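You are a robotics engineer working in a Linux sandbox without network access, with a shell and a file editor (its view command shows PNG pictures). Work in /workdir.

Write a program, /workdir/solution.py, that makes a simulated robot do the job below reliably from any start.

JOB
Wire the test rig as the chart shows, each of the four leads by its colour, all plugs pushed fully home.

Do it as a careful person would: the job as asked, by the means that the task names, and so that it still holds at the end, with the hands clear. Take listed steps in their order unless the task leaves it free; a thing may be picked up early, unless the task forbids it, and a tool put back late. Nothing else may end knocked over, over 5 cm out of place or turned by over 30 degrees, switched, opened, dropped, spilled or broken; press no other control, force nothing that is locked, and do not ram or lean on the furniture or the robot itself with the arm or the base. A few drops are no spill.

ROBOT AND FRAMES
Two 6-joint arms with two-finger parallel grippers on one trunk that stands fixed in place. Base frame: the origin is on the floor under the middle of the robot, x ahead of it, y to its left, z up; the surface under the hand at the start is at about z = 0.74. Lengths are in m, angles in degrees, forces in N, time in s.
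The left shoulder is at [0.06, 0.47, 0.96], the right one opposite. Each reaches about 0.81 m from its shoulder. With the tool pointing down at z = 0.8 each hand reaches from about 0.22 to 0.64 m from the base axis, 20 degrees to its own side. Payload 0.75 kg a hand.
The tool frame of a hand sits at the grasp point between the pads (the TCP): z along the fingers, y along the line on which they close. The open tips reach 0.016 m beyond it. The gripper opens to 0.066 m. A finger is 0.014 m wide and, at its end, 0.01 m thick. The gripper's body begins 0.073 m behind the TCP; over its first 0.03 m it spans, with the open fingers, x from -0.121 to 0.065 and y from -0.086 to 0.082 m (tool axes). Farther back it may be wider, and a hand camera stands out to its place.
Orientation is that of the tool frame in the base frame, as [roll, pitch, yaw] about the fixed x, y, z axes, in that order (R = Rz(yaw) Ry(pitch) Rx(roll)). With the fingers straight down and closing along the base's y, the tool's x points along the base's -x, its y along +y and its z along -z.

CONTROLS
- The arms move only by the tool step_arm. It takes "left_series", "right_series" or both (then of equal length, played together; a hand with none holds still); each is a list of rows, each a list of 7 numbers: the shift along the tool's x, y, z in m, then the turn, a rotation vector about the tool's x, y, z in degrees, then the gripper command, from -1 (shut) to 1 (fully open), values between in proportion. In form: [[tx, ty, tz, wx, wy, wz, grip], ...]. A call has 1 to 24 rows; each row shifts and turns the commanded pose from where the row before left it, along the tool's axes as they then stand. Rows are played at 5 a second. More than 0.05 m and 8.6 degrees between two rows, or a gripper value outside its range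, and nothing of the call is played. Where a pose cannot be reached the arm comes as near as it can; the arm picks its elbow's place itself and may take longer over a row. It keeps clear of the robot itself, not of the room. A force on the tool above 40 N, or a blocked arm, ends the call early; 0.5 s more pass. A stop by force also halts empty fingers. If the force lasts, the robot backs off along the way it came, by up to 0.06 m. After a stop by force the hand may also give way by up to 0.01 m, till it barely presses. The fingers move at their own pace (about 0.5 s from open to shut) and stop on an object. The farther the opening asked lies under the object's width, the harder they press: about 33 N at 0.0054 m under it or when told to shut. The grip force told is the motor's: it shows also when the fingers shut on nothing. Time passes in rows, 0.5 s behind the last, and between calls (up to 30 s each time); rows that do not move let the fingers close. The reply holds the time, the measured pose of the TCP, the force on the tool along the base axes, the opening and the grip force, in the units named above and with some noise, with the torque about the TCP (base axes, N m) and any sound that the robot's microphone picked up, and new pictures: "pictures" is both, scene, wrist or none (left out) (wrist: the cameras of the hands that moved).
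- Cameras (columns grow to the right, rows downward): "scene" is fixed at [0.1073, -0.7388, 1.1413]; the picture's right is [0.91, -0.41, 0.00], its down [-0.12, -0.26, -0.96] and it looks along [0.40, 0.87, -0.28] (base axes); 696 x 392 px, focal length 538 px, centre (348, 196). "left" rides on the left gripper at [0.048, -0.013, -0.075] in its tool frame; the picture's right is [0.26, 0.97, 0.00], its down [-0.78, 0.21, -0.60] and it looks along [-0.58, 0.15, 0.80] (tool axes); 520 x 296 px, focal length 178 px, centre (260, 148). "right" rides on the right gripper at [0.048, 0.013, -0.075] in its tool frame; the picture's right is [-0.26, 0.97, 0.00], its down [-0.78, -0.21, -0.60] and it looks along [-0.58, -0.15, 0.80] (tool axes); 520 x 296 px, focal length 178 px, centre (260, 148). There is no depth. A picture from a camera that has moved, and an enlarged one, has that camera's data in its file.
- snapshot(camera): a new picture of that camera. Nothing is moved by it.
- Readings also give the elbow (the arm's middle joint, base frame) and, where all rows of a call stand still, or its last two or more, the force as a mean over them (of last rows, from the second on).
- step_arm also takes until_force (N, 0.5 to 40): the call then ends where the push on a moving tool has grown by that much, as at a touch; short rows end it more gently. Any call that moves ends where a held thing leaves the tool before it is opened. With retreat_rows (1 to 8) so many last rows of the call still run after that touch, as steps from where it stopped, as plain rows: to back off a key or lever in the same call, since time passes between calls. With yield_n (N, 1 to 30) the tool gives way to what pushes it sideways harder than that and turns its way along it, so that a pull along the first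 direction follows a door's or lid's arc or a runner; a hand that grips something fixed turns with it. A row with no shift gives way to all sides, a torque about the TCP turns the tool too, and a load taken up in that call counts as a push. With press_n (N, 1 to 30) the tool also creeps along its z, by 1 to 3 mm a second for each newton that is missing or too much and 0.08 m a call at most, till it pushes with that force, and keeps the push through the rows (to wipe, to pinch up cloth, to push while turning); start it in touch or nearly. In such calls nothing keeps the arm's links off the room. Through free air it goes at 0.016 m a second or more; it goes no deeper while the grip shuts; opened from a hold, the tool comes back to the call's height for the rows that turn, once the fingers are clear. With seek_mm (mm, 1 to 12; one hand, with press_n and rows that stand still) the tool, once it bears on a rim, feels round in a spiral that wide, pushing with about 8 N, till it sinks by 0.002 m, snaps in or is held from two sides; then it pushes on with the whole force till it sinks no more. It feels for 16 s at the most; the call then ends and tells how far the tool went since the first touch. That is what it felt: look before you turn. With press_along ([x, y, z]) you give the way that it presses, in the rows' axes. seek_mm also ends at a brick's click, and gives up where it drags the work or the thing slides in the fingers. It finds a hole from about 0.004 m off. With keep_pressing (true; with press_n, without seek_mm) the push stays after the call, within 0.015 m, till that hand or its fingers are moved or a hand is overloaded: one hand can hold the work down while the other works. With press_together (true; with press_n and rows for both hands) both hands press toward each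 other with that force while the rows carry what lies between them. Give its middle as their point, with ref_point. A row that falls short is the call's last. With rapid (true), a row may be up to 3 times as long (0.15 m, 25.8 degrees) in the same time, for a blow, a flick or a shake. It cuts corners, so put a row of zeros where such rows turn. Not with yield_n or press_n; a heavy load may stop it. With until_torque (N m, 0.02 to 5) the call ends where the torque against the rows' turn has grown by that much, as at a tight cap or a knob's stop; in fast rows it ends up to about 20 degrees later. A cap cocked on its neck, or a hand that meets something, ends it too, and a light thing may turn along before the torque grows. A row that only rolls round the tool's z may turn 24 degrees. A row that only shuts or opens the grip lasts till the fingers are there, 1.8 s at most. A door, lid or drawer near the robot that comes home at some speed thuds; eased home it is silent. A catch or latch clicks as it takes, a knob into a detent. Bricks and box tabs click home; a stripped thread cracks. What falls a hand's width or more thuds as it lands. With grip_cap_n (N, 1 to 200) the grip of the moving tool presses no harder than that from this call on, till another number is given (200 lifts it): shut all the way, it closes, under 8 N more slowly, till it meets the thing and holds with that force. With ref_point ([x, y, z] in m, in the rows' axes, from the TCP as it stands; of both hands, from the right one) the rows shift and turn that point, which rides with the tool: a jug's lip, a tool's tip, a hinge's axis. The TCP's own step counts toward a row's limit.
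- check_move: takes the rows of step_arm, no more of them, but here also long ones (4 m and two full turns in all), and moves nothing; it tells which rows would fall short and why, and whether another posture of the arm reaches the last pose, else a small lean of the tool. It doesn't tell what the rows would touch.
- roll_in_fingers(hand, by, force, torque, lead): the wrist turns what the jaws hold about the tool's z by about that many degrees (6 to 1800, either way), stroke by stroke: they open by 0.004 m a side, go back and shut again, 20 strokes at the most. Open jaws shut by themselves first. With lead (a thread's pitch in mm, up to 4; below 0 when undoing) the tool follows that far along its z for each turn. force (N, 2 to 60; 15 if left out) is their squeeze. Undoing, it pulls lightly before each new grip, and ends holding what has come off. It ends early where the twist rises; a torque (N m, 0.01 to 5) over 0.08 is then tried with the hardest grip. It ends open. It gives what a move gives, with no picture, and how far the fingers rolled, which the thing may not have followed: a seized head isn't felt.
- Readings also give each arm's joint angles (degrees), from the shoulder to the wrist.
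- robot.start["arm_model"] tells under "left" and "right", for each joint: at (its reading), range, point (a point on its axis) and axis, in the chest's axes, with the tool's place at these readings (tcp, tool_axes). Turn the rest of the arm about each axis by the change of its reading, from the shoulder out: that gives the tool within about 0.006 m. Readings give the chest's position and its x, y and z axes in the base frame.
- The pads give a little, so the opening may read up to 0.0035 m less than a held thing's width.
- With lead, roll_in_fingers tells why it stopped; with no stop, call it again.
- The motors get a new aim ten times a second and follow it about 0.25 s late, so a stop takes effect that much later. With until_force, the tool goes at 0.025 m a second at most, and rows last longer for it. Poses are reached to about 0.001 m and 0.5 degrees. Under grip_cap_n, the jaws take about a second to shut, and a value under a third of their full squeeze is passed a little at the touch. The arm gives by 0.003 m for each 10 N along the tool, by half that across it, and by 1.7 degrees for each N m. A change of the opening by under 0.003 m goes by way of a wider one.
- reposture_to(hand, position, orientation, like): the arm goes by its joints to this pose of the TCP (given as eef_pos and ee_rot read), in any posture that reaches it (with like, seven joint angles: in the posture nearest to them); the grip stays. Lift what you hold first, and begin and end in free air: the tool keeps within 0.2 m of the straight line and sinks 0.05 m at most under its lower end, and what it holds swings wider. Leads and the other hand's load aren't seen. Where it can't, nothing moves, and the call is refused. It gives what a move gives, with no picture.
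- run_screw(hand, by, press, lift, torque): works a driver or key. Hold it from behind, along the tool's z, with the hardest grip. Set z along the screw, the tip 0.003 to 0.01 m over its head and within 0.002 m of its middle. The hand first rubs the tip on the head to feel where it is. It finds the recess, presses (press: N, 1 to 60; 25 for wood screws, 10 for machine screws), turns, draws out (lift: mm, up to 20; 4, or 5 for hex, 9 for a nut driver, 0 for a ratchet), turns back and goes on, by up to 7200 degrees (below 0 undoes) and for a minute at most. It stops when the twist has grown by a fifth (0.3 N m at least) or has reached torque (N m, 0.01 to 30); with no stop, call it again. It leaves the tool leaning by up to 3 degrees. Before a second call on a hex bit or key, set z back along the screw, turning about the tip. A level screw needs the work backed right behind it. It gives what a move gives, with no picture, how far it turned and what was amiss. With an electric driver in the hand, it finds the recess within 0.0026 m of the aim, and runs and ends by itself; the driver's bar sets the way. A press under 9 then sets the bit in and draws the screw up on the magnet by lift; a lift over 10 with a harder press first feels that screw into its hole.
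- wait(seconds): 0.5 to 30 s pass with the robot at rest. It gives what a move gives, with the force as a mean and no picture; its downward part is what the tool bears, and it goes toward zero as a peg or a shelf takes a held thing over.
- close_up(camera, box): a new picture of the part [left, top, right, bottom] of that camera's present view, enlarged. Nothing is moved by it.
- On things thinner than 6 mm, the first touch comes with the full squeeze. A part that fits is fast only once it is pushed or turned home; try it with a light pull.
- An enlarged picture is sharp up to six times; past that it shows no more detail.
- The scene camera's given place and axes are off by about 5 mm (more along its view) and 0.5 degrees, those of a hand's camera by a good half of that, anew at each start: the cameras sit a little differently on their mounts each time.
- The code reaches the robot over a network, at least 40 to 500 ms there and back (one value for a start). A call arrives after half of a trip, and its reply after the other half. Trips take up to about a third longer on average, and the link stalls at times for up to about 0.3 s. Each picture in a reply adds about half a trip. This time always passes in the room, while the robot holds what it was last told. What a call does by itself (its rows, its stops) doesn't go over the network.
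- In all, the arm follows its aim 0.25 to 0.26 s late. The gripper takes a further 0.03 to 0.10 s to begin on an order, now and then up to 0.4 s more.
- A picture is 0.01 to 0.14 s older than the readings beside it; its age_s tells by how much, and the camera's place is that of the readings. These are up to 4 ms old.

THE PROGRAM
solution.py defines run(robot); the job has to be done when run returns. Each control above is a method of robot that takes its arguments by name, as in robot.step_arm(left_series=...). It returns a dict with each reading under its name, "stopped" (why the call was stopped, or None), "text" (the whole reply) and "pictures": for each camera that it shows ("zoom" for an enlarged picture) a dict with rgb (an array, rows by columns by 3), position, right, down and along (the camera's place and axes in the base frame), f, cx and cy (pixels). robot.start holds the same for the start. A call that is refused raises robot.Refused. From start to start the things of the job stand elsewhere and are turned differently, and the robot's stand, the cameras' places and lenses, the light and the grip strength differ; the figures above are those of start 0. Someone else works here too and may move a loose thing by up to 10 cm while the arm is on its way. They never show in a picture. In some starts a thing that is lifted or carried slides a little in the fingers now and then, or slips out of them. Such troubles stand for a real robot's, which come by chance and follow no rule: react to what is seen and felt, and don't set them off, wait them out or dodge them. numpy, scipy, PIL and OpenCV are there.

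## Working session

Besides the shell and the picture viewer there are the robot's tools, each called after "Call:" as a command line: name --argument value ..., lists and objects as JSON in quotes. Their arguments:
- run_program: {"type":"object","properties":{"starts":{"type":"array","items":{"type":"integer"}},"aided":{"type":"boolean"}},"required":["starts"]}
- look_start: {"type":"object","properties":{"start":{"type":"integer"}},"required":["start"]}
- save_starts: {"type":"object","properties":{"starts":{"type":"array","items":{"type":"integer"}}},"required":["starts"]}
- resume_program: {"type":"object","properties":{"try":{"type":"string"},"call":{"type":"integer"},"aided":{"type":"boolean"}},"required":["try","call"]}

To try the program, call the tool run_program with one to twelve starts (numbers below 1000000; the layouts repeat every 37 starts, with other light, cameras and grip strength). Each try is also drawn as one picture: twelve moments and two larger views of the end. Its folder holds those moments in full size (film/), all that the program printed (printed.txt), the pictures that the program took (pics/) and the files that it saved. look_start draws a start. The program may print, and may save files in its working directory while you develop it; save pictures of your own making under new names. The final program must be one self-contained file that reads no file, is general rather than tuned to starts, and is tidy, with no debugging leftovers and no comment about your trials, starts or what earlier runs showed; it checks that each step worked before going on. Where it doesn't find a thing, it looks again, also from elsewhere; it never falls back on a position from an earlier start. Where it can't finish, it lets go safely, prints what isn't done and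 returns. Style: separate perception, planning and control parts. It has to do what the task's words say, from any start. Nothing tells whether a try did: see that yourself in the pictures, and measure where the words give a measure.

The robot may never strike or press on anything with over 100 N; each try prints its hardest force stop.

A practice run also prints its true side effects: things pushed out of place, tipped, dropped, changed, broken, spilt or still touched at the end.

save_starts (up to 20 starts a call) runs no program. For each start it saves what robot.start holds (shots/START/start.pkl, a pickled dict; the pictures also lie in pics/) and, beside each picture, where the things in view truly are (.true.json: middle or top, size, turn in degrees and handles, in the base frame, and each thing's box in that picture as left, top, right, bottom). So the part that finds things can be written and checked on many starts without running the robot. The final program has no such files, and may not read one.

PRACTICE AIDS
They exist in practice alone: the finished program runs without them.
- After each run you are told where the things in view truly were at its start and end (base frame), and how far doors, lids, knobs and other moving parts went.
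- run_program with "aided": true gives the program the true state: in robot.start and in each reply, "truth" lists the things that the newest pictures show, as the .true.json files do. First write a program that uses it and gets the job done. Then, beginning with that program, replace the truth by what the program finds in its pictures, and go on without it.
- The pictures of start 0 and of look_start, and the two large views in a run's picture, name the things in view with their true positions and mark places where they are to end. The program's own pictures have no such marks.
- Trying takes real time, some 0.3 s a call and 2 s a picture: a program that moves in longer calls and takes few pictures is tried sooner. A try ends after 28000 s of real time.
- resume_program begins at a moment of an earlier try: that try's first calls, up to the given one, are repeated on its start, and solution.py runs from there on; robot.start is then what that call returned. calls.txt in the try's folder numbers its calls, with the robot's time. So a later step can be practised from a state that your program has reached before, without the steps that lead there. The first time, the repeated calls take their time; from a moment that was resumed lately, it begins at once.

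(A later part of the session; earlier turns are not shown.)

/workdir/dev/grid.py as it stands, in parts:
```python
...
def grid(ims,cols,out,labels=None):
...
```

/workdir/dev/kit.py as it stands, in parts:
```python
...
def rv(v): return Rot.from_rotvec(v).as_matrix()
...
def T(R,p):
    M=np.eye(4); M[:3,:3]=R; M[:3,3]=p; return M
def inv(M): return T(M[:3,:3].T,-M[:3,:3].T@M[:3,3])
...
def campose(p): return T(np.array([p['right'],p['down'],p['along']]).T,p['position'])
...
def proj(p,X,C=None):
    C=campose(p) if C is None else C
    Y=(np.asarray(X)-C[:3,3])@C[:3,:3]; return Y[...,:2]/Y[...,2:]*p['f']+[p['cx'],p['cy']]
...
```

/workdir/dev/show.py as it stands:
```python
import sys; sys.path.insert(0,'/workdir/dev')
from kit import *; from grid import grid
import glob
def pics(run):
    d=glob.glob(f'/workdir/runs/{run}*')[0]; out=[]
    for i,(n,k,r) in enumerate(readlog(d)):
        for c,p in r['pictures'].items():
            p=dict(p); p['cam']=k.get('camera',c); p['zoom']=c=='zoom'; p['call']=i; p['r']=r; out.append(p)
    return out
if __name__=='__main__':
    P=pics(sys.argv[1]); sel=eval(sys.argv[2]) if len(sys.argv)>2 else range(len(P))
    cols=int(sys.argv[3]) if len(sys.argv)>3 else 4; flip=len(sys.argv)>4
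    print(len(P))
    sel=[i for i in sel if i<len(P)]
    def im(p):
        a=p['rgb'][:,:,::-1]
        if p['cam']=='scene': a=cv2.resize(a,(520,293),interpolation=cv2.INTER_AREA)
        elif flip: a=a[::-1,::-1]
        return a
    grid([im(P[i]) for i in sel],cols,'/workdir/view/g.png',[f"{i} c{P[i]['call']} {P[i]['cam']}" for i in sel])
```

Call:
run_program --starts '[0]'

```text
start 0: the program ran to its end; ended at 255 s after 242 calls; force stops 0; side effects: none; picture: runs/006_start0/film.png
truly, at the start (base frame, m): red test lead middle [0.322, 0.224, 0.743]; red banana plug middle [0.403, 0.304, 0.745], turned -62.0 degrees; red banana plug middle [0.433, 0.247, 0.745], turned -62.0 degrees; black test lead middle [0.28, 0.035, 0.743]; black banana plug middle [0.355, 0.121, 0.745], turned -58.0 degrees; black banana plug middle [0.391, 0.067, 0.745], turned -57.0 degrees; white test lead middle [0.229, 0.05, 0.775]; white wide plug middle [0.325, 0.071, 0.744], turned -98.0 degrees; white narrow plug middle [0.323, 0.0, 0.744], turned -101.0 degrees; orange test lead middle [0.269, -0.094, 0.742]; orange wide plug middle [0.381, -0.074, 0.744], turned -91.0 degrees; orange narrow plug middle [0.369, -0.13, 0.743], turned -90.0 degrees; black contact bar middle [0.385, 0.44, 0.751], turned -90.0 degrees; yellow torch module middle [0.45, 0.44, 0.751], turned -90.0 degrees; small mid-frame middle [0.371, -0.436, 0.754], turned -90.0 degrees; green charger board middle [0.385, 0.51, 0.755], turned -90.0 degrees
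truly, at the end (base frame, m): red test lead middle [0.322, 0.224, 0.743]; red banana plug middle [0.403, 0.304, 0.745], turned -62.0 degrees; red banana plug middle [0.433, 0.247, 0.745], turned -62.0 degrees; black test lead middle [0.28, 0.035, 0.743]; black banana plug middle [0.355, 0.121, 0.745], turned -58.0 degrees; black banana plug middle [0.391, 0.067, 0.745], turned -57.0 degrees; white test lead middle [0.232, 0.051, 0.772]; white wide plug middle [0.33, 0.071, 0.744], turned -100.0 degrees; white narrow plug middle [0.328, 0.0, 0.744], turned -103.0 degrees; orange test lead middle [0.269, -0.094, 0.742]; orange wide plug middle [0.381, -0.074, 0.744], turned -91.0 degrees; orange narrow plug middle [0.369, -0.13, 0.743], turned -90.0 degrees; black contact bar middle [0.385, 0.44, 0.751], turned -90.0 degrees; yellow torch module middle [0.45, 0.44, 0.751], turned -90.0 degrees; green charger board middle [0.385, 0.51, 0.755], turned -90.0 degrees; blue charge display middle [0.45, 0.5, 0.75], turned -90.0 degrees
8  0.72 -0.67] 231.9
j5 [ 0. -0.  0.] [1.2 3.8 4.7] qc [-0.   -0.   -0.   -0.    0.    0.25] q [ 0.14  0.02 -1.12  0.6   0.87 -0.7 ] 233.9
j5 [ 0. -0.  0.] [0.7 3.8 4.5] qc [-0.  -0.  -0.  -0.   0.   0.5] q [ 0.16  0.01 -1.09  0.73  0.88 -0.59] 234.9
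j5 [ 0. -0.  0.] [0.7 3.9 4.5] qc [-0.   -0.   -0.   -0.    0.    0.75] q [ 0.17  0.02 -1.12  0.73  0.89 -0.6 ] 235.9
j5 [ 0. -0.  0.] [0.7 3.7 4.5] qc [-0. -0. -0. -0.  0.  1.] q [ 0.15 -0.01 -1.06  0.72  0.86 -0.41] 236.9
j5 [ 0. -0.  0.] [-0.3  3.   3.6] qc [-0.   -0.   -0.   -0.    0.    1.25] q [ 0.19 -0.05 -0.8   0.7   0.77  0.33] 237.9
j5 [ 0. -0.  0.] [1.4 2.2 3.6] qc [-0.  -0.  -0.  -0.   0.   1.5] q [ 0.03  0.05 -0.96  0.58  0.87  0.51] 238.9
j5 [ 0. -0.  0.] [1.4 2.2 3.6] qc [-0.   -0.   -0.   -0.    0.    1.25] q [ 0.03  0.05 -0.96  0.58  0.87  0.51] 239.9
j5 [ 0. -0.  0.] [1.3 2.2 3.5] qc [-0. -0. -0. -0.  0.  1.] q [ 0.04  0.05 -0.94  0.57  0.86  0.54] 240.9
j5 [ 0. -0.  0.] [1.3 2.1 3.5] qc [-0.   -0.   -0.   -0.    0.    0.75] q [ 0.02  0.02 -0.87  0.56  0.78  0.11] 241.9
j5 [ 0. -0.  0.] [1.4 2.1 3.6] qc [-0.  -0.  -0.  -0.   0.   0.5] q [ 0.01  0.01 -0.89  0.57  0.79  0.09] 242.9
j5 [ 0. -0.  0.] [1.4 2.1 3.6] qc [-0.   -0.   -0.   -0.    0.    0.25] q [ 0.02  0.04 -0.93  0.58  0.86 -0.18] 243.9
j5 [0. 0. 0.] [1.4 2.1 3.7] qc [0. 0. 0. 0. 0. 0.] q [ 0.03 -0.03 -0.79  0.4   0.7  -0.18] 244.9
j5 [-0.  0. -0.] [1.4 2.2 3.7] qc [ 0.    0.    0.    0.   -0.   -0.25] q [ 0.02  0.01 -0.92  0.6   0.81 -0.63] 245.9
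j5 [-0.  0. -0.] [1.5 2.2 3.8] qc [ 0.   0.   0.   0.  -0.  -0.5] q [ 0.12  0.09 -1.01  0.28  1.05 -0.5 ] 246.9
j5 [-0.  0. -0.] [1.5 2.  3.8] qc [ 0.    0.    0.    0.   -0.   -0.75] q [ 0.06 -0.02 -0.78  0.24  0.74 -0.64] 247.9
j5 [-0.  0. -0.] [1.4 2.  3.8] qc [ 0.  0.  0.  0. -0. -1.] q [ 0.07  0.04 -0.94  0.42  0.98 -1.41] 248.9
j5 [-0.  0. -0.] [1.4 2.1 3.8] qc [ 0.    0.    0.    0.   -0.   -1.25] q [ 0.04  0.03 -0.98  0.59  0.95 -1.84] 249.9
j5 [-0.  0. -0.] [1.4 2.1 3.8] qc [ 0.  0.  0.  0. -0. -1.] q [ 0.04  0.03 -0.98  0.59  0.95 -1.84] 250.9
j5 [-0.  0. -0.] [0.9 2.2 3.5] qc [ 0.    0.    0.    0.   -0.   -0.75] q [ 0.    0.06 -1.08  1.08  1.03 -2.09] 251.9
j5 [-0.  0. -0.] [1.  2.1 3.5] qc [ 0.   0.   0.   0.  -0.  -0.5] q [-0.01  0.05 -1.07  1.08  1.02 -2.1 ] 252.9
j5 [-0.  0. -0.] [0.4 2.4 3.2] qc [ 0.    0.    0.    0.   -0.   -0.25] q [ 0.12  0.12 -1.08  0.89  1.13 -1.3 ] 254.0
j5 [0. 0. 0.] [1.7 2.4 4.7] qc [0. 0. 0. 0. 0. 0.] q [ 0.01 -0.1  -0.89  0.52  0.77 -0.79] 255.0
```

```bash
cd /workdir; cat runs/006_start0/printed.txt | tr -s ' ' | sed 's/\[ /[/g; s/ \]/]/g' | head -150
```

```text
[1.9 1.3 -4.6 -0.0003 0.2 -0.2]
[57.9742 38.8088 88.8646 -38.9703 42.3593 85.0031]
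[[-0.3999 -0.0848 -0.189 -0.1161 -0.015 -0.]
 [0.3501 -0.1356 -0.3022 0.0116 -0.199 -0.0001]
 [0. -0.5247 -0.2903 -0.067 -0.0085 -0.]
 [0. -0.8478 -0.8478 0.4197 -0.863 0.4996]
 [0. 0.5303 0.5303 0.671 0.0863 -0.0003]
 [1. 0. -0. -0.6113 -0.4978 -0.8663]]
2 [0. 0. 1.5] [-1.4 -0. 5.4] qc [0. -0.18 -0.01 0.13 0.15 -0.18] q [0.21 -0.87 0.59 -0.38 0.04 0.43] 6.9
2 [0. 0. 3.] [-1.2 0.4 5.8] qc [0. -0.35 -0.03 0.26 0.29 -0.35] q [0.15 -0.91 0.54 -0.14 -0.06 0.08] 7.9
2 [0. 0. 4.5] [-1.1 0.3 5.8] qc [0. -0.52 -0.04 0.39 0.44 -0.53] q [0.14 -0.85 0.36 0.06 0.18 -0.04] 8.9
2 [0. 0. 6.] [-1.3 -0.4 5.7] qc [0. -0.7 -0.06 0.52 0.59 -0.7] q [0.12 -0.87 0.39 0.19 0.32 -0.07] 9.9
2 [0. 0. 7.5] [-1.3 -0.3 5.8] qc [0. -0.87 -0.08 0.64 0.74 -0.88] q [0.12 -0.87 0.36 0.2 0.35 -0.08] 10.9
2 [0. 0. 9.] [-0.9 -1.3 5.9] qc [0. -1.04 -0.1 0.77 0.89 -1.05] q [0.03 -0.88 0.33 0.36 0.55 -0.48] 11.9
2 [0. 0. 10.5] [-1.1 -1.6 5.9] qc [0. -1.21 -0.12 0.9 1.04 -1.22] q [0.01 -0.91 0.34 0.51 0.61 -0.69] 12.9
2 [0. 0. 12.] [-1.4 -2.7 6.8] qc [0. -1.38 -0.15 1.02 1.2 -1.4] q [-0. -1.06 0.38 0.7 0.95 -0.8] 13.9
2 [0. 0. 13.5] [-1.4 -2.6 6.9] qc [0. -1.55 -0.17 1.15 1.35 -1.57] q [0.02 -1.04 0.31 0.72 1.04 -1.08] 14.9
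2 [0. 0. 12.] [-1.3 -2.5 7.1] qc [0. -1.38 -0.15 1.02 1.2 -1.4] q [0.02 -1.02 0.22 0.75 1.15 -1.04] 15.9
2 [0. 0. 10.5] [-1.1 -2.2 6.8] qc [0. -1.21 -0.12 0.9 1.04 -1.22] q [-0. -0.97 0.21 0.75 1.01 -1.05] 16.9
2 [0. 0. 9.] [-0.7 -2. 7.1] qc [0. -1.04 -0.1 0.77 0.89 -1.05] q [-0.02 -1. 0.23 0.63 0.9 -0.81] 17.8
2 [0. 0. 7.5] [-0.6 -1.7 7.2] qc [0. -0.87 -0.08 0.64 0.74 -0.88] q [0.04 -1. 0.28 0.3 0.82 -0.58] 18.8
2 [0. 0. 6.] [-0.4 -1.6 8.9] qc [0. -0.7 -0.06 0.52 0.59 -0.7] q [0. -1.21 0.29 0.45 0.86 -0.81] 19.8
2 [0. 0. 4.5] [-0.1 -1.1 9.1] qc [0. -0.52 -0.04 0.39 0.44 -0.53] q [-0.06 -1.2 0.19 0.69 0.76 -0.99] 20.8
2 [0. 0. 3.] [-0.1 -0.2 8.4] qc [0. -0.35 -0.03 0.26 0.29 -0.35] q [0.09 -1.09 0.31 -0.04 0.47 -0.14] 21.8
2 [0. 0. 1.5] [0.1 0.5 5.7] qc [0. -0.18 -0.01 0.13 0.15 -0.18] q [0.12 -0.6 -0.05 -0. 0.54 -0.] 22.8
2 [0. 0. 0.] [1.7 0.5 5.5] qc [0. 0. 0. 0. 0. 0.] q [-0.08 -0.52 -0.17 0.06 0.32 -0.32] 23.8
2 [0. 0. -1.5] [1.2 0.2 5.1] qc [0. 0.18 0.01 -0.13 -0.15 0.18] q [-0.1 -0.59 0.03 0.13 0.12 -0.34] 24.8
2 [0. 0. -3.] [1.2 1.5 2.5] qc [0. 0.35 0.02 -0.26 -0.29 0.35] q [0.05 -0.11 -0.22 -0.34 0.05 0.16] 25.8
2 [0. 0. -4.5] [0.6 -0.4 0.8] qc [0. 0.53 0.03 -0.39 -0.44 0.53] q [-0.05 -0.15 0.19 -0.31 -0.17 0.2] 26.8
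2 [0. 0. -6.] [1.3 1.9 1.6] qc [0. 0.71 0.04 -0.52 -0.58 0.71] q [0.03 -0.01 -0.2 -0.41 -0.2 0.5] 27.8
2 [0. 0. -7.5] [1.9 2.5 -0.7] qc [0. 0.89 0.04 -0.66 -0.72 0.88] q [0.01 0.39 -0.43 -0.52 -0.34 0.64] 28.8
2 [0. 0. -9.] [0.9 1.6 -2.6] qc [0. 1.07 0.05 -0.79 -0.86 1.06] q [0.06 0.41 -0.03 -0.84 -0.65 1.09] 29.8
2 [0. 0. -10.5] [1.6 0.6 -2.9] qc [0. 1.25 0.05 -0.92 -1. 1.24] q [-0.08 0.38 0.12 -0.91 -0.8 1.07] 30.8
2 [0. 0. -9.] [1.6 0.6 -3.1] qc [0. 1.07 0.05 -0.79 -0.86 1.06] q [-0.08 0.4 0.12 -0.92 -0.82 1.1] 31.8
2 [0. 0. -7.5] [1.6 0.5 -3.2] qc [0. 0.89 0.04 -0.66 -0.72 0.88] q [-0.09 0.4 0.15 -0.94 -0.85 1.12] 32.8
2 [0. 0. -6.] [1.4 0.4 -3.4] qc [0. 0.71 0.04 -0.52 -0.58 0.71] q [-0.08 0.44 0.07 -0.78 -0.71 0.98] 33.8
2 [0. 0. -4.5] [1. 1.5 -4.3] qc [0. 0.53 0.03 -0.39 -0.44 0.53] q [0.02 0.71 -0.28 -0.58 -0.48 0.89] 34.8
2 [0. 0. -3.] [-0.2 -0.2 -5.3] qc [0. 0.35 0.02 -0.26 -0.29 0.35] q [0.06 0.56 0.26 -0.87 -0.67 1.13] 35.7
2 [0. 0. -1.5] [-0.4 -0.5 -5.4] qc [0. 0.18 0.01 -0.13 -0.15 0.18] q [0.02 0.56 0.18 -0.53 -0.52 0.81] 36.7
2 [0. 0. 0.] [-0.3 -0.3 -5.5] qc [0. 0. 0. 0. 0. 0.] q [0.03 0.63 0.07 -0.51 -0.43 0.7] 37.7
1 [0. 1.5 0.] [1.4 -0.5 -5.8] qc [0.1 0.19 -0.38 0.13 0.2 -0.09] q [-0.12 0.99 -0.65 0. 0.25 0.13] 38.7
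1 [0. 3. 0.] [-1.3 0.3 -4.3] qc [0.19 0.39 -0.77 0.25 0.39 -0.18] q [0.22 0.65 -0.29 -0.16 0.29 0.55] 39.7
1 [0. 4.5 0.] [1.2 2.9 -2.] qc [0.29 0.58 -1.16 0.37 0.59 -0.27] q [0.12 0.82 -1.15 0.19 0.56 -0.09] 40.7
1 [0. 6. 0.] [0.3 4.6 -0.4] qc [0.38 0.78 -1.55 0.5 0.79 -0.36] q [0.32 0.71 -1.27 0.2 0.69 0.06] 41.7
1 [0. 7.5 0.] [1.8 6.1 1.2] qc [0.48 0.98 -1.94 0.62 0.99 -0.45] q [0.28 0.82 -1.82 0.36 0.96 -0.2] 42.7
1 [0. 9. 0.] [1.5 7.8 4.2] qc [0.57 1.18 -2.34 0.74 1.19 -0.54] q [0.39 0.55 -1.97 0.51 1.08 -0.3] 43.7
1 [0. 10.5 0.] [2.2 10.3 4.2] qc [0.66 1.38 -2.74 0.86 1.39 -0.63] q [0.44 0.8 -2.42 0.54 0.95 -0.35] 44.7
1 [0. 12. 0.] [1.4 11.4 3.9] qc [0.76 1.58 -3.13 0.98 1.6 -0.73] q [0.59 0.91 -2.57 0.55 1.06 -0.25] 45.7
1 [0. 13.5 0.] [2.7 13.9 5.8] qc [0.85 1.78 -3.54 1.11 1.8 -0.82] q [0.62 1.14 -3.47 0.98 1.6 -0.83] 46.7
1 [0. 12. 0.] [0.2 13.3 5.5] qc [0.76 1.58 -3.13 0.98 1.6 -0.73] q [0.84 1.12 -3.47 1.35 2.21 -1.17] 48.7
1 [0. 10.5 0.] [0.3 13.5 5.6] qc [0.66 1.38 -2.74 0.86 1.39 -0.63] q [0.84 1.14 -3.54 1.38 2.25 -1.21] 49.7
1 [0. 9. 0.] [0.1 13.1 5.2] qc [0.57 1.18 -2.34 0.74 1.19 -0.54] q [0.86 1.16 -3.49 1.32 2.3 -1.12] 50.7
1 [0. 7.5 0.] [1.2 10.7 3.9] qc [0.48 0.98 -1.94 0.62 0.99 -0.45] q [0.59 1.13 -3.16 1.28 2.04 -1.37] 51.7
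1 [0. 6. 0.] [0.3 9.3 2.4] qc [0.38 0.78 -1.55 0.5 0.79 -0.36] q [0.54 1.14 -2.96 1.54 2.08 -1.68] 52.7
1 [0. 4.5 0.] [-0.1 6.7 -0.5] qc [0.29 0.58 -1.16 0.37 0.59 -0.27] q [0.47 1.19 -2.37 1.1 1.73 -1.34] 53.7
1 [0. 3. 0.] [-0. 5.6 -0.8] qc [0.19 0.39 -0.77 0.25 0.39 -0.18] q [0.39 1.09 -2.09 1. 1.55 -1.26] 54.7
1 [0. 1.5 0.] [-1.4 3.8 -3.3] qc [0.1 0.19 -0.38 0.13 0.2 -0.09] q [0.42 1.1 -1.56 0.77 1.3 -0.92] 55.7
1 [0. 0. 0.] [-0.6 1. -4.] qc [0. 0. 0. 0. 0. 0.] q [0.14 0.91 -1.06 0.71 0.98 -1.07] 56.7
1 [0. -1.5 0.] [-1.9 -0.6 -6.6] qc [-0.1 -0.19 0.38 -0.13 -0.2 0.09] q [0.22 1. -0.6 0.31 0.79 -0.65] 57.7
1 [0. -3. 0.] [-0.8 -2.4 -6.2] qc [-0.19 -0.38 0.76 -0.25 -0.39 0.18] q [-0.01 0.81 -0.31 0.25 0.6 -0.77] 58.7
1 [0. -4.5 0.] [-0.9 -4.1 -8.2] qc [-0.29 -0.57 1.14 -0.38 -0.59 0.27] q [-0.18 0.88 -0.09 0.49 0.42 -0.97] 59.7
1 [0. -6. 0.] [-1.5 -4.9 -7.8] qc [-0.39 -0.76 1.52 -0.51 -0.78 0.36] q [-0.17 0.69 0.2 0.42 0.35 -0.87] 60.7
1 [0. -7.5 0.] [-1.8 -6.9 -8.1] qc [-0.49 -0.95 1.89 -0.64 -0.97 0.45] q [-0.27 0.44 0.76 0.21 0.05 -0.67] 61.6
1 [0. -9. 0.] [-1.7 -8.9 -8.9] qc [-0.59 -1.14 2.27 -0.76 -1.16 0.53] q [-0.41 0.3 1.25 -0.03 -0.28 -0.47] 62.7
1 [0. -10.5 0.] [-1.5 -9.3 -8.8] qc [-0.69 -1.33 2.64 -0.89 -1.35 0.62] q [-0.46 0.25 1.32 -0.04 -0.32 -0.49] 63.7
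1 [0. -9. 0.] [-1.5 -9.4 -8.6] qc [-0.59 -1.14 2.27 -0.76 -1.16 0.53] q [-0.44 0.26 1.26 -0.02 -0.17 -0.52] 64.7
1 [0. -7.5 0.] [-1.4 -9.2 -8.3] qc [-0.49 -0.95 1.89 -0.64 -0.97 0.45] q [-0.44 0.26 1.19 0.03 -0.12 -0.58] 65.7
1 [0. -6. 0.] [-1.3 -9.3 -7.1] qc [-0.39 -0.76 1.52 -0.51 -0.78 0.36] q [-0.43 0.03 1.43 -0.25 -0.29 -0.27] 66.7
1 [0. -4.5 0.] [0.2 -7. -3.6] qc [-0.29 -0.57 1.14 -0.38 -0.59 0.27] q [-0.43 -0.03 0.73 0.16 0.19 -0.54] 67.7
1 [0. -3. 0.] [1.2 -6.1 -1.7] qc [-0.19 -0.38 0.76 -0.25 -0.39 0.18] q [-0.47 -0.13 0.51 0.26 0.26 -0.53] 68.7
1 [0. -1.5 0.] [0.9 -1.6 -1.] qc [-0.1 -0.19 0.38 -0.13 -0.2 0.09] q [-0.13 0.24 -0.32 0.28 0.56 -0.44] 69.7
1 [0. 0. 0.] [1. -0.2 -0.4] qc [0. 0. 0. 0. 0. 0.] q [-0.06 0.29 -0.51 0.25 0.56 -0.33] 70.7
0 [1.5 0. 0.] [1.5 1.5 2.5] qc [-0.15 0.12 -0.24 0.09 0.02 -0.25] q [-0.03 0.14 -0.92 0.64 0.85 -0.92] 71.7
0 [3. 0. 0.] [1.7 1.7 2.7] qc [-0.31 0.24 -0.48 0.19 0.03 -0.51] q [-0.05 0.14 -0.96 0.68 0.83 -1.07] 72.7
0 [4.5 0. 0.] [4.4 2.5 5.2] qc [-0.46 0.37 -0.73 0.28 0.05 -0.76] q [-0.25 0.1 -1.4 0.74 0.93 -1.4] 73.7
0 [6. 0. 0.] [4.9 1.9 6.1] qc [-0.61 0.49 -0.97 0.38 0.07 -1.01] q [-0.33 -0.02 -1.38 0.8 1.02 -1.46] 74.7
0 [7.5 0. 0.] [6.2 3.7 8.9] qc [-0.77 0.61 -1.22 0.47 0.09 -1.27] q [-0.37 -0.11 -1.82 1.05 1.16 -1.82] 75.7
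0 [9. 0. 0.] [9. 2.4 7.7] qc [-0.92 0.74 -1.47 0.57 0.11 -1.52] q [-0.75 0.07 -1.89 1.02 0.83 -1.99] 76.7
0 [10.5 0. 0.] [9.7 2.7 8.5] qc [-1.07 0.87 -1.72 0.67 0.14 -1.78] q [-0.84 -0.01 -1.91 1.14 0.67 -2.38] 77.7
0 [12. 0. 0.] [11.8 3.1 9.7] qc [-1.22 0.99 -1.97 0.76 0.16 -2.03] q [-1. 0.08 -2.33 1.22 0.84 -2.54] 78.7
0 [13.5 0. 0.] [14.1 4.2 10.3] qc [-1.37 1.12 -2.23 0.86 0.18 -2.29] q [-1.18 0.31 -2.93 1.5 0.94 -3.05] 79.7
0 [12. 0. 0.] [14.3 4.2 10.3] qc [-1.22 0.99 -1.97 0.76 0.16 -2.03] q [-1.2 0.33 -2.96 1.51 0.94 -3.08] 80.7
0 [10.5 0. 0.] [14.2 4.1 10.2] qc [-1.07 0.87 -1.72 0.67 0.14 -1.78] q [-1.17 0.36 -3.01 1.5 1.06 -3.05] 81.6
0 [9. 0. 0.] [11.7 3.3 9.8] qc [-0.92 0.74 -1.47 0.57 0.11 -1.52] q [-0.98 0.06 -2.32 1.23 0.8 -2.45] 82.6
0 [7.5 0. 0.] [11.3 1.7 8.4] qc [-0.77 0.61 -1.22 0.47 0.09 -1.27] q [-1.06 0.03 -1.97 1.16 0.63 -2.32] 83.6
0 [6. 0. 0.] [10.6 3. 6.5] qc [-0.61 0.49 -0.97 0.38 0.07 -1.01] q [-0.83 0.49 -2.43 1.08 1.04 -2.08] 84.6
0 [4.5 0. 0.] [7.3 3.4 4.7] qc [-0.46 0.37 -0.73 0.28 0.05 -0.76] q [-0.51 0.47 -2.02 0.94 0.9 -1.69] 85.6
0 [3. 0. 0.] [5. 1.1 4.6] qc [-0.31 0.24 -0.48 0.19 0.03 -0.51] q [-0.45 -0. -1.09 0.78 0.58 -1.34] 86.6
0 [1.5 0. 0.] [5.1 2.2 5.] qc [-0.15 0.12 -0.24 0.09 0.02 -0.25] q [-0.37 0.15 -1.49 0.92 0.91 -1.48] 87.6
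0 [0. 0. 0.] [3.2 2. 4.4] qc [0. 0. 0. 0. 0. 0.] q [-0.19 0.03 -1.12 0.74 0.8 -1.08] 88.6
0 [-1.5 0. 0.] [2.1 -0.1 1.5] qc [0.15 -0.12 0.24 -0.09 -0.02 0.25] q [-0.16 0.17 -0.73 0.49 0.77 -0.74] 89.6
0 [-3. 0. 0.] [-0.1 0.7 1.7] qc [0.31 -0.24 0.48 -0.18 -0.03 0.5] q [0.07 0.05 -0.59 0.61 0.82 -0.7] 90.6
0 [-4.5 0. 0.] [-2.7 1.2 0.1] qc [0.47 -0.36 0.71 -0.27 -0.04 0.76] q [0.43 0.21 -0.52 0.4 1.07 -0.23] 91.6
0 [-6. 0. 0.] [-4.2 -0. -1.6] qc [0.62 -0.48 0.95 -0.36 -0.05 1.01] q [0.48 0.09 0.13 0.05 0.58 0.3] 92.6
0 [-7.5 0. 0.] [-5. 0.1 -1.7] qc [0.78 -0.59 1.18 -0.45 -0.07 1.26] q [0.58 0.07 0.19 0.02 0.65 0.34] 93.6
0 [-9. 0. 0.] [-7.1 -1. -3.5] qc [0.94 -0.71 1.41 -0.54 -0.08 1.51] q [0.7 0.05 0.58 0.03 0.59 0.51] 94.6
0 [-10.5 0. 0.] [-8.1 0.3 -4.] qc [1.09 -0.83 1.64 -0.62 -0.08 1.76] q [0.89 0.2 0.41 0.04 0.7 0.65] 95.6
0 [-9. 0. 0.] [-8.1 0.3 -3.9] qc [0.94 -0.71 1.41 -0.54 -0.08 1.51] q [0.89 0.19 0.41 0.05 0.71 0.64] 96.6
0 [-7.5 0. 0.] [-8.1 0.4 -3.8] qc [0.78 -0.59 1.18 -0.45 -0.07 1.26] q [0.9 0.19 0.38 0.07 0.73 0.62] 97.6
0 [-6. 0. 0.] [-7. -0.4 -2.3] qc [0.62 -0.48 0.95 -0.36 -0.05 1.01] q [0.76 -0.01 0.45 0.01 0.76 0.32] 98.6
0 [-4.5 0. 0.] [-5.2 1.9 -1.2] qc [0.47 -0.36 0.71 -0.27 -0.04 0.76] q [0.71 0.21 -0.2 0.18 0.86 -0.04] 99.6
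0 [-3. 0. 0.] [-4.7 -0. -0.4] qc [0.31 -0.24 0.48 -0.18 -0.03 0.5] q [0.52 -0.12 0.25 0.11 0.62 -0.01] 100.6
0 [-1.5 0. 0.] [-3.2 0.4 0.8] qc [0.15 -0.12 0.24 -0.09 -0.02 0.25] q [0.4 -0.09 -0.1 0.33 0.81 -0.42] 101.6
0 [0. 0. 0.] [-0.3 0.8 2.2] qc [0. 0. 0. 0. 0. 0.] q [0.1 -0.01 -0.59 0.64 0.89 -0.9] 102.6
w [0. 0. 0.] [0.4 1.1 2.6] qc [0. 0. 0. 0. 0. 0.] q [0.07 0.01 -0.69 0.56 0.87 -0.81] 105.4
w [0. 0. 0.] [0.9 1.4 3.1] qc [0. 0. 0. 0. 0. 0.] q [0.02 0.01 -0.81 0.65 0.89 -0.88] 108.2
w [0. 0. 0.] [0.7 0.8 1.1] qc [0. 0. 0. 0. 0. 0.] q [0.03 0.19 -0.69 0.43 0.76 -0.59] 111.0
w [0. 0. 0.] [0.9 0.9 1.4] qc [0. 0. 0. 0. 0. 0.] q [0. 0.17 -0.71 0.47 0.73 -0.58] 113.8
w [0. 0. 0.] [1.1 1. 1.6] qc [0. 0. 0. 0. 0. 0.] q [-0.01 0.17 -0.77 0.51 0.77 -0.64] 116.6
j0 [-1.7 1.5 0.] [1.4 1.8 3.1] qc [0.25 -0. 0. -0. 0. 0.] q [0.01 0.13 -1.04 0.72 1.02 -0.9] 118.6
j0 [-3.5 3. 0.] [-1.8 3.7 4.7] qc [0.5 -0. 0. -0. 0. 0.] q [0.48 -0.17 -0.75 0.43 1.04 -0.64] 119.6
j0 [-5.3 4.5 0.] [-3.6 3.3 3.5] qc [0.75 -0. 0. -0. 0. 0.] q [0.55 -0.26 -0.36 0.53 0.77 -0.7] 120.6
j0 [-7. 6. 0.] [-4. 6. 3.4] qc [1. -0. 0. -0. 0. 0.] q [0.75 -0.03 -0.76 0.51 0.79 -0.75] 121.6
j0 [-8.8 7.5 0.] [-5. 7.9 4.8] qc [1.25 0. 0. -0. 0. 0.] q [0.92 -0.06 -1.08 0.88 1.06 -1.37] 122.6
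j0 [-10.6 9. 0.] [-7.1 8.1 3.7] qc [1.5 -0. 0. -0. -0. 0.] q [1.13 -0.04 -0.88 0.87 1.06 -1.18] 123.6
j0 [-8.8 7.5 0.] [-7. 8.3 3.9] qc [1.25 0. 0. -0. 0. 0.] q [1.16 -0.11 -0.72 0.54 0.82 -0.78] 124.6
j0 [-7. 6. 0.] [-6.7 8.2 3.9] qc [1. -0. 0. -0. 0. 0.] q [1.12 -0.1 -0.74 0.54 0.81 -0.82] 125.6
j0 [-5.3 4.5 0.] [-5.4 8.2 4.4] qc [0.75 -0. 0. -0. 0. 0.] q [1.04 0.06 -1.17 0.69 1.24 -1.03] 126.6
j0 [-3.5 3. 0.] [-3.3 5.2 3.2] qc [0.5 -0. 0. -0. 0. 0.] q [0.62 -0. -0.81 0.66 0.85 -0.81] 127.8
j0 [-1.7 1.5 0.] [-3.2 4. 3.4] qc [0.25 -0. 0. -0. 0. 0.] q [0.57 -0.16 -0.51 0.42 0.75 -0.52] 128.8
j0 [0. 0. 0.] [0.8 3.5 4.2] qc [0. 0. 0. 0. 0. 0.] q [0.23 0.07 -1.06 0.35 0.97 -0.65] 129.8
j0 [1.7 -1.5 0.] [2.1 2.1 3.5] qc [-0.25 -0. 0. -0. 0. 0.] q [-0.03 0. -0.76 0.23 0.51 -0.61] 130.8
j0 [3.5 -3.1 0.] [4.4 -0.1 3.2] qc [-0.5 -0. 0. -0. 0. 0.] q [-0.44 0.07 -0.94 0.74 0.67 -0.78] 131.8
j0 [5.2 -4.6 0.] [5.9 -2.4 3.] qc [-0.75 -0. 0. -0. 0. 0.] q [-0.71 -0.01 -0.73 0.66 0.59 -0.81] 132.8
j0 [6.9 -6.2 0.] [7.2 -2.1 3.6] qc [-1. -0. 0. -0. 0. 0.] q [-0.75 0.15 -1.16 0.66 0.96 -0.61] 133.8
j0 [8.6 -7.7 0.] [8.6 -5.3 4.4] qc [-1.25 -0. 0. -0. 0. 0.] q [-0.98 -0.13 -0.71 0.24 0.94 -0.34] 134.8
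j0 [6.9 -6.2 0.] [8.6 -5.4 4.4] qc [-1. -0. 0. -0. 0. 0.] q [-1.03 -0.16 -0.69 0.4 0.89 -0.42] 135.7
j0 [5.2 -4.6 0.] [8. -3.6 4.] qc [-0.75 -0. 0. -0. 0. 0.] q [-0.92 -0. -0.96 0.63 0.89 -0.8] 136.7
j0 [3.5 -3.1 0.] [4.5 -1. 3.2] qc [-0.5 -0. 0. -0. 0. 0.] q [-0.39 0.07 -0.86 0.36 0.86 -0.16] 137.7
j0 [1.7 -1.5 0.] [3.8 -0.3 3.8] qc [-0.25 -0. 0. -0. 0. 0.] q [-0.27 -0.02 -0.79 0.23 0.83 -0.31] 138.7
j0 [0. 0. 0.] [2.7 1.2 3.2] qc [0. 0. 0. 0. 0. 0.] q [-0.16 0.14 -1.09 0.76 0.97 -0.75] 139.7
j1 [-0.4 -0.6 -2.3] [0.7 0.8 4.5] qc [0. 0.25 0. -0. 0. 0.] q [0.02 -0.27 -0.54 0.52 0.85 -0.53] 141.7
j1 [-0.8 -1.2 -4.6] [0.9 1. 4.8] qc [0. 0.5 0. -0. 0. 0.] q [0.12 -0.26 -0.52 0.05 0.89 -0.35] 142.7
j1 [-1.1 -1.8 -6.9] [1.4 1.3 3.4] qc [0. 0.75 0. -0. 0. 0.] q [-0.01 -0.07 -0.63 0.32 0.63 -0.37] 143.7
j1 [-1.5 -2.4 -9.1] [0.1 2. 3.6] qc [0. 1. 0. -0. 0. 0.] q [0.16 -0.06 -0.74 0.51 0.91 -0.23] 144.7
j1 [-1.9 -3.1 -11.4] [1.5 0.6 1.7] qc [0. 1.25 0. -0. 0. 0.] q [-0.04 0.16 -0.72 0.34 0.77 -0.44] 145.7
j1 [-2.3 -3.7 -13.7] [1.8 0.1 0.4] qc [0. 1.5 0. -0. 0. 0.] q [-0.07 0.34 -0.77 0.23 0.8 -0.58] 146.7
j1 [-1.9 -3.1 -11.4] [0.9 -0. -1.2] qc [0. 1.25 0. -0. 0. 0.] q [0.01 0.49 -0.72 0.23 0.79 -0.26] 147.7
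j1 [-1.5 -2.4 -9.1] [0.3 -1.2 -1.1] qc [0. 1. 0. -0. 0. 0.] q [-0.04 0.33 -0.51 0.47 0.84 -0.63] 148.7
j1 [-1.1 -1.8 -6.9] [0.7 1.2 -0.9] qc [0. 0.75 0. -0. 0. 0.] q [-0.06 0.52 -1.02 1.02 0.81 -1.19] 149.9
j1 [-0.8 -1.2 -4.6] [-0.5 0.1 -2.] qc [0. 0.5 0. -0. 0. 0.] q [0.14 0.51 -0.61 0.27 0.81 -0.21] 150.9
j1 [-0.4 -0.6 -2.3] [-0.5 -0.1 -1.7] qc [0. 0.25 0. -0. 0. 0.] q [0.1 0.53 -0.8 0.65 1.1 -0.68] 151.9
j1 [0. 0. 0.] [0.2 0.2 0.1] qc [0. 0. 0. 0. 0. 0.] q [-0.01 0.3 -0.78 0.83 0.96 -1.25] 153.0
j1 [0.4 0.6 2.3] [1.6 1.3 -0.5] qc [-0. -0.25 0. 0. -0. -0.] q [-0.06 0.52 -1. 0.57 0.71 -0.94] 154.0
j1 [0.7 1.2 4.6] [1.6 1.3 -0.4] qc [-0. -0.5 0. 0. -0. -0.] q [-0.03 0.51 -0.95 0.4 0.69 -0.77] 155.0
j1 [1.1 1.7 6.9] [1.7 1.3 -0.1] qc [-0. -0.75 0. 0. -0. -0.] q [-0.04 0.48 -0.97 0.43 0.72 -0.82] 156.0
j1 [1.4 2.3 9.2] [-0.4 1.4 0.9] qc [-0. -1. 0. 0. -0. -0.] q [0.15 0.28 -0.9 0.77 1.08 -1.05] 157.1
j1 [1.8 2.9 11.5] [-0.3 1.6 1.3] qc [-0. -1.25 0. 0. -0. -0.] q [0.17 0.24 -0.88 0.65 1.05 -0.85] 158.1
j1 [1.4 2.3 9.2] [0.9 1.2 1.6] qc [-0. -1. 0. 0. -0. -0.] q [0.01 0.23 -0.93 0.7 0.97 -0.97] 159.0
j1 [1.1 1.7 6.9] [1.1 1.3 1.9] qc [-0. -0.75 0. 0. -0. -0.] q [0.03 0.22 -0.94 0.57 0.98 -0.87] 160.0
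```

```bash
cd /workdir; cat > dev/ba2.py <<'E'
import sys; sys.path.insert(0,'/workdir/dev')
from show import *
from scipy.optimize import least_squares
P5=pics('005');P4=pics('004')
V=[(P5[4],1.00386,dict(s=(725,125),sl=(636,225),sr=(857,149),bl=(675,253),br=(834,199))),
(P5[6],1.00386,dict(s=(1804,162),sr=(1886,142),br=(1889,196))),
(P5[8],1.00386,dict(s=(733,445),sl=(671,492),sr=(879,485),bl=(688,531),br=(840,529))),
(P5[10],1.00386,dict(s=(1782,500),sl=(1697,529),sr=(1881,467),bl=(1731,558),br=(1862,516))),
(P5[12],1.00386,dict(s=(701,698),sl=(605,829),sr=(850,744),bl=(651,853),br=(820,792))),
(P4[24],1,dict(s=(890,77),sl=(803,167),sr=(981,107),bl=(843,187),br=(968,148))),
(P4[28],1,dict(s=(893,397),sl=(818,453),sr=(1001,440),bl=(847,478),br=(972,471))),
(P4[42],1,dict(s=(1654,1309),sr=(1752,1443),kr=(1995,1372),br=(1698,1436),bl=(1616,1364)))]
def uv(p,k,q):
    x,y=(q[0]*k)%520+.5,(q[1]*k)%296+.5
    return np.array([x,y])*696/520 if p['cam']=='scene' else np.array([520-x,296-y])
def pts(s):
    z,sx,sy,hx,hy,hz,kx=s
    return dict(s=(0,0,z),sl=(sx,sy,.004),sr=(sx,-sy,.004),kr=(kx,-sy,.004),bl=(hx,hy,hz),br=(hx,-hy,hz))
def cam(x,k):
    C=campose(V[k][0]); e=x[10+6*k:16+6*k]; return T(rv(e[3:])@C[:3,:3],C[:3,3]+e[:3])
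def res(x):
    D=T(rv([0,0,x[9]]),[x[7],x[8],0.74]); p=pts(x[:7]); r=[]
    for k,(pic,sc_,L) in enumerate(V):
        C=inv(D)@cam(x,k); e=x[10+6*k:16+6*k]; sc=pic['cam']=='scene'
        for n,q in L.items(): r+=list(proj(pic,p[n],C)-uv(pic,sc_,q))
        r+=list((e[:3]-([-.003,0,0.002] if sc else [-.006,.002,0]))/.003)+list((e[3:]-np.radians([0,.2,-.4] if sc else [2,0,1]))/(0.003 if sc else 0.02))
    return np.r_[r,(x[0]-.04)*1e4]
x=np.r_[.04,.015,.038,.003,.026,.003,.11,.46,-.22,0,np.zeros(6*len(V))]
s=least_squares(res,x,x_scale=.01,loss='soft_l1'); x=s.x; print(np.round(s.fun,1)); print(x[:7]*1000,x[7:9],np.degrees(x[9]))
Cs=[inv(T(rv([0,0,x[9]]),[x[7],x[8],0.74]))@cam(x,k) for k in range(len(V))]
pickle.dump([(v[0],C) for v,C in zip(V,Cs)],open('/workdir/dev/ba2.pkl','wb'))
def rect(p,C,fn,a,b):
    aa,bb=np.meshgrid(a,b); q=(proj(p,fn(aa,bb)/1000,C)-.5).astype(np.float32)
    im=np.ascontiguousarray(cv2.remap(p['rgb'],q[...,0],q[...,1],cv2.INTER_CUBIC)[:,:,::-1])
    for v in range(-130,131,10):
        i=np.argmin(abs(a-v)); j=np.argmin(abs(b-v))
        if 0<i<len(a)-1: cv2.line(im,(i,0),(i,999),(0,200,200),1); cv2.putText(im,str(v),(i+1,im.shape[0]-4),0,.4,(0,0,255),1)
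        if 0<j<len(b)-1: cv2.line(im,(0,j),(999,j),(0,200,200),1); cv2.putText(im,str(v),(1,j-2),0,.4,(0,0,255),1)
    return im
ims=[rect(V[k][0],Cs[k],lambda y,z:np.dstack([0*y,y,z]),np.arange(50,-50,-.15),np.arange(55,-8,-.15)) for k in(0,2,4)]
ims+=[rect(V[k][0],Cs[k],lambda y,x:np.dstack([x,y,0*x+44.5]),np.arange(50,-50,-.15),np.arange(55,-8,-.15)) for k in(0,3,2)]
ims+=[rect(V[k][0],Cs[k],lambda y,x:np.dstack([x,y,0*x+3]),np.arange(50,-50,-.15),np.arange(55,-8,-.15)) for k in(0,4)]
ims+=[rect(V[7][0],Cs[7],lambda x,y:np.dstack([x,y,0*x+44.5]),np.arange(-10,135,.22),np.arange(45,-45,-.22))]
grid(ims,3,'/workdir/view/g.png')
E
python3 dev/ba2.py
```

```text
[ 0.   0.3  0.   0.2 -0.6 -0.5 -0.1 -0.8  0.7  0.7 -0.6  0.2  0.3  0.2  1.7  0.2 -0.  -0.3 -1.1 -0.6  1.3  1.2  1.4  0.5 -0.5  0.2 -0.9  0.2  0.2  0.1  0.7 -0.  -0.7
 -0.3 -2.9  0.   1.7  0.1  0.5  1.1  0.3  0.8 -0.4 -0.3  0.2 -0.   0.1  1.7 -0.1 -0.1 -3.2 -1.   1.   0.   1.3  0.1 -0.8 -0.3 -2.3 -1.5 -0.2  0.3 -1.2  0.4  1.  -0.3
  5.4 -1.5 -1.1  0.5 -2.2 -0.5 -0.  -0.2  2.1  0.1  0.  -0.1  2.3 -1.1  0.4 -2.8 -0.4  1.1 -1.6  4.  -0.7 -0.2  0.4 -0.   1.4  0.8 -0.1  0.1 -0.3 -0.1  0.3 -0.2  1.2
 -0.1 -1.   0.3 -1.2 -0.   0.1  0.   1.7  0.5 -0.5 -2.4  1.1  0.1 -0.1 -0.3 -5.   1.3  1.9  0.4  1.1 -1.5  0.5 -0.4 -1.7 -0.9 -0.5]
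[ 39.9513  16.9354  39.0938   2.1671  25.4566   2.2993 123.287 ] [ 0.4579 -0.2143] 0.11305079517938872
```

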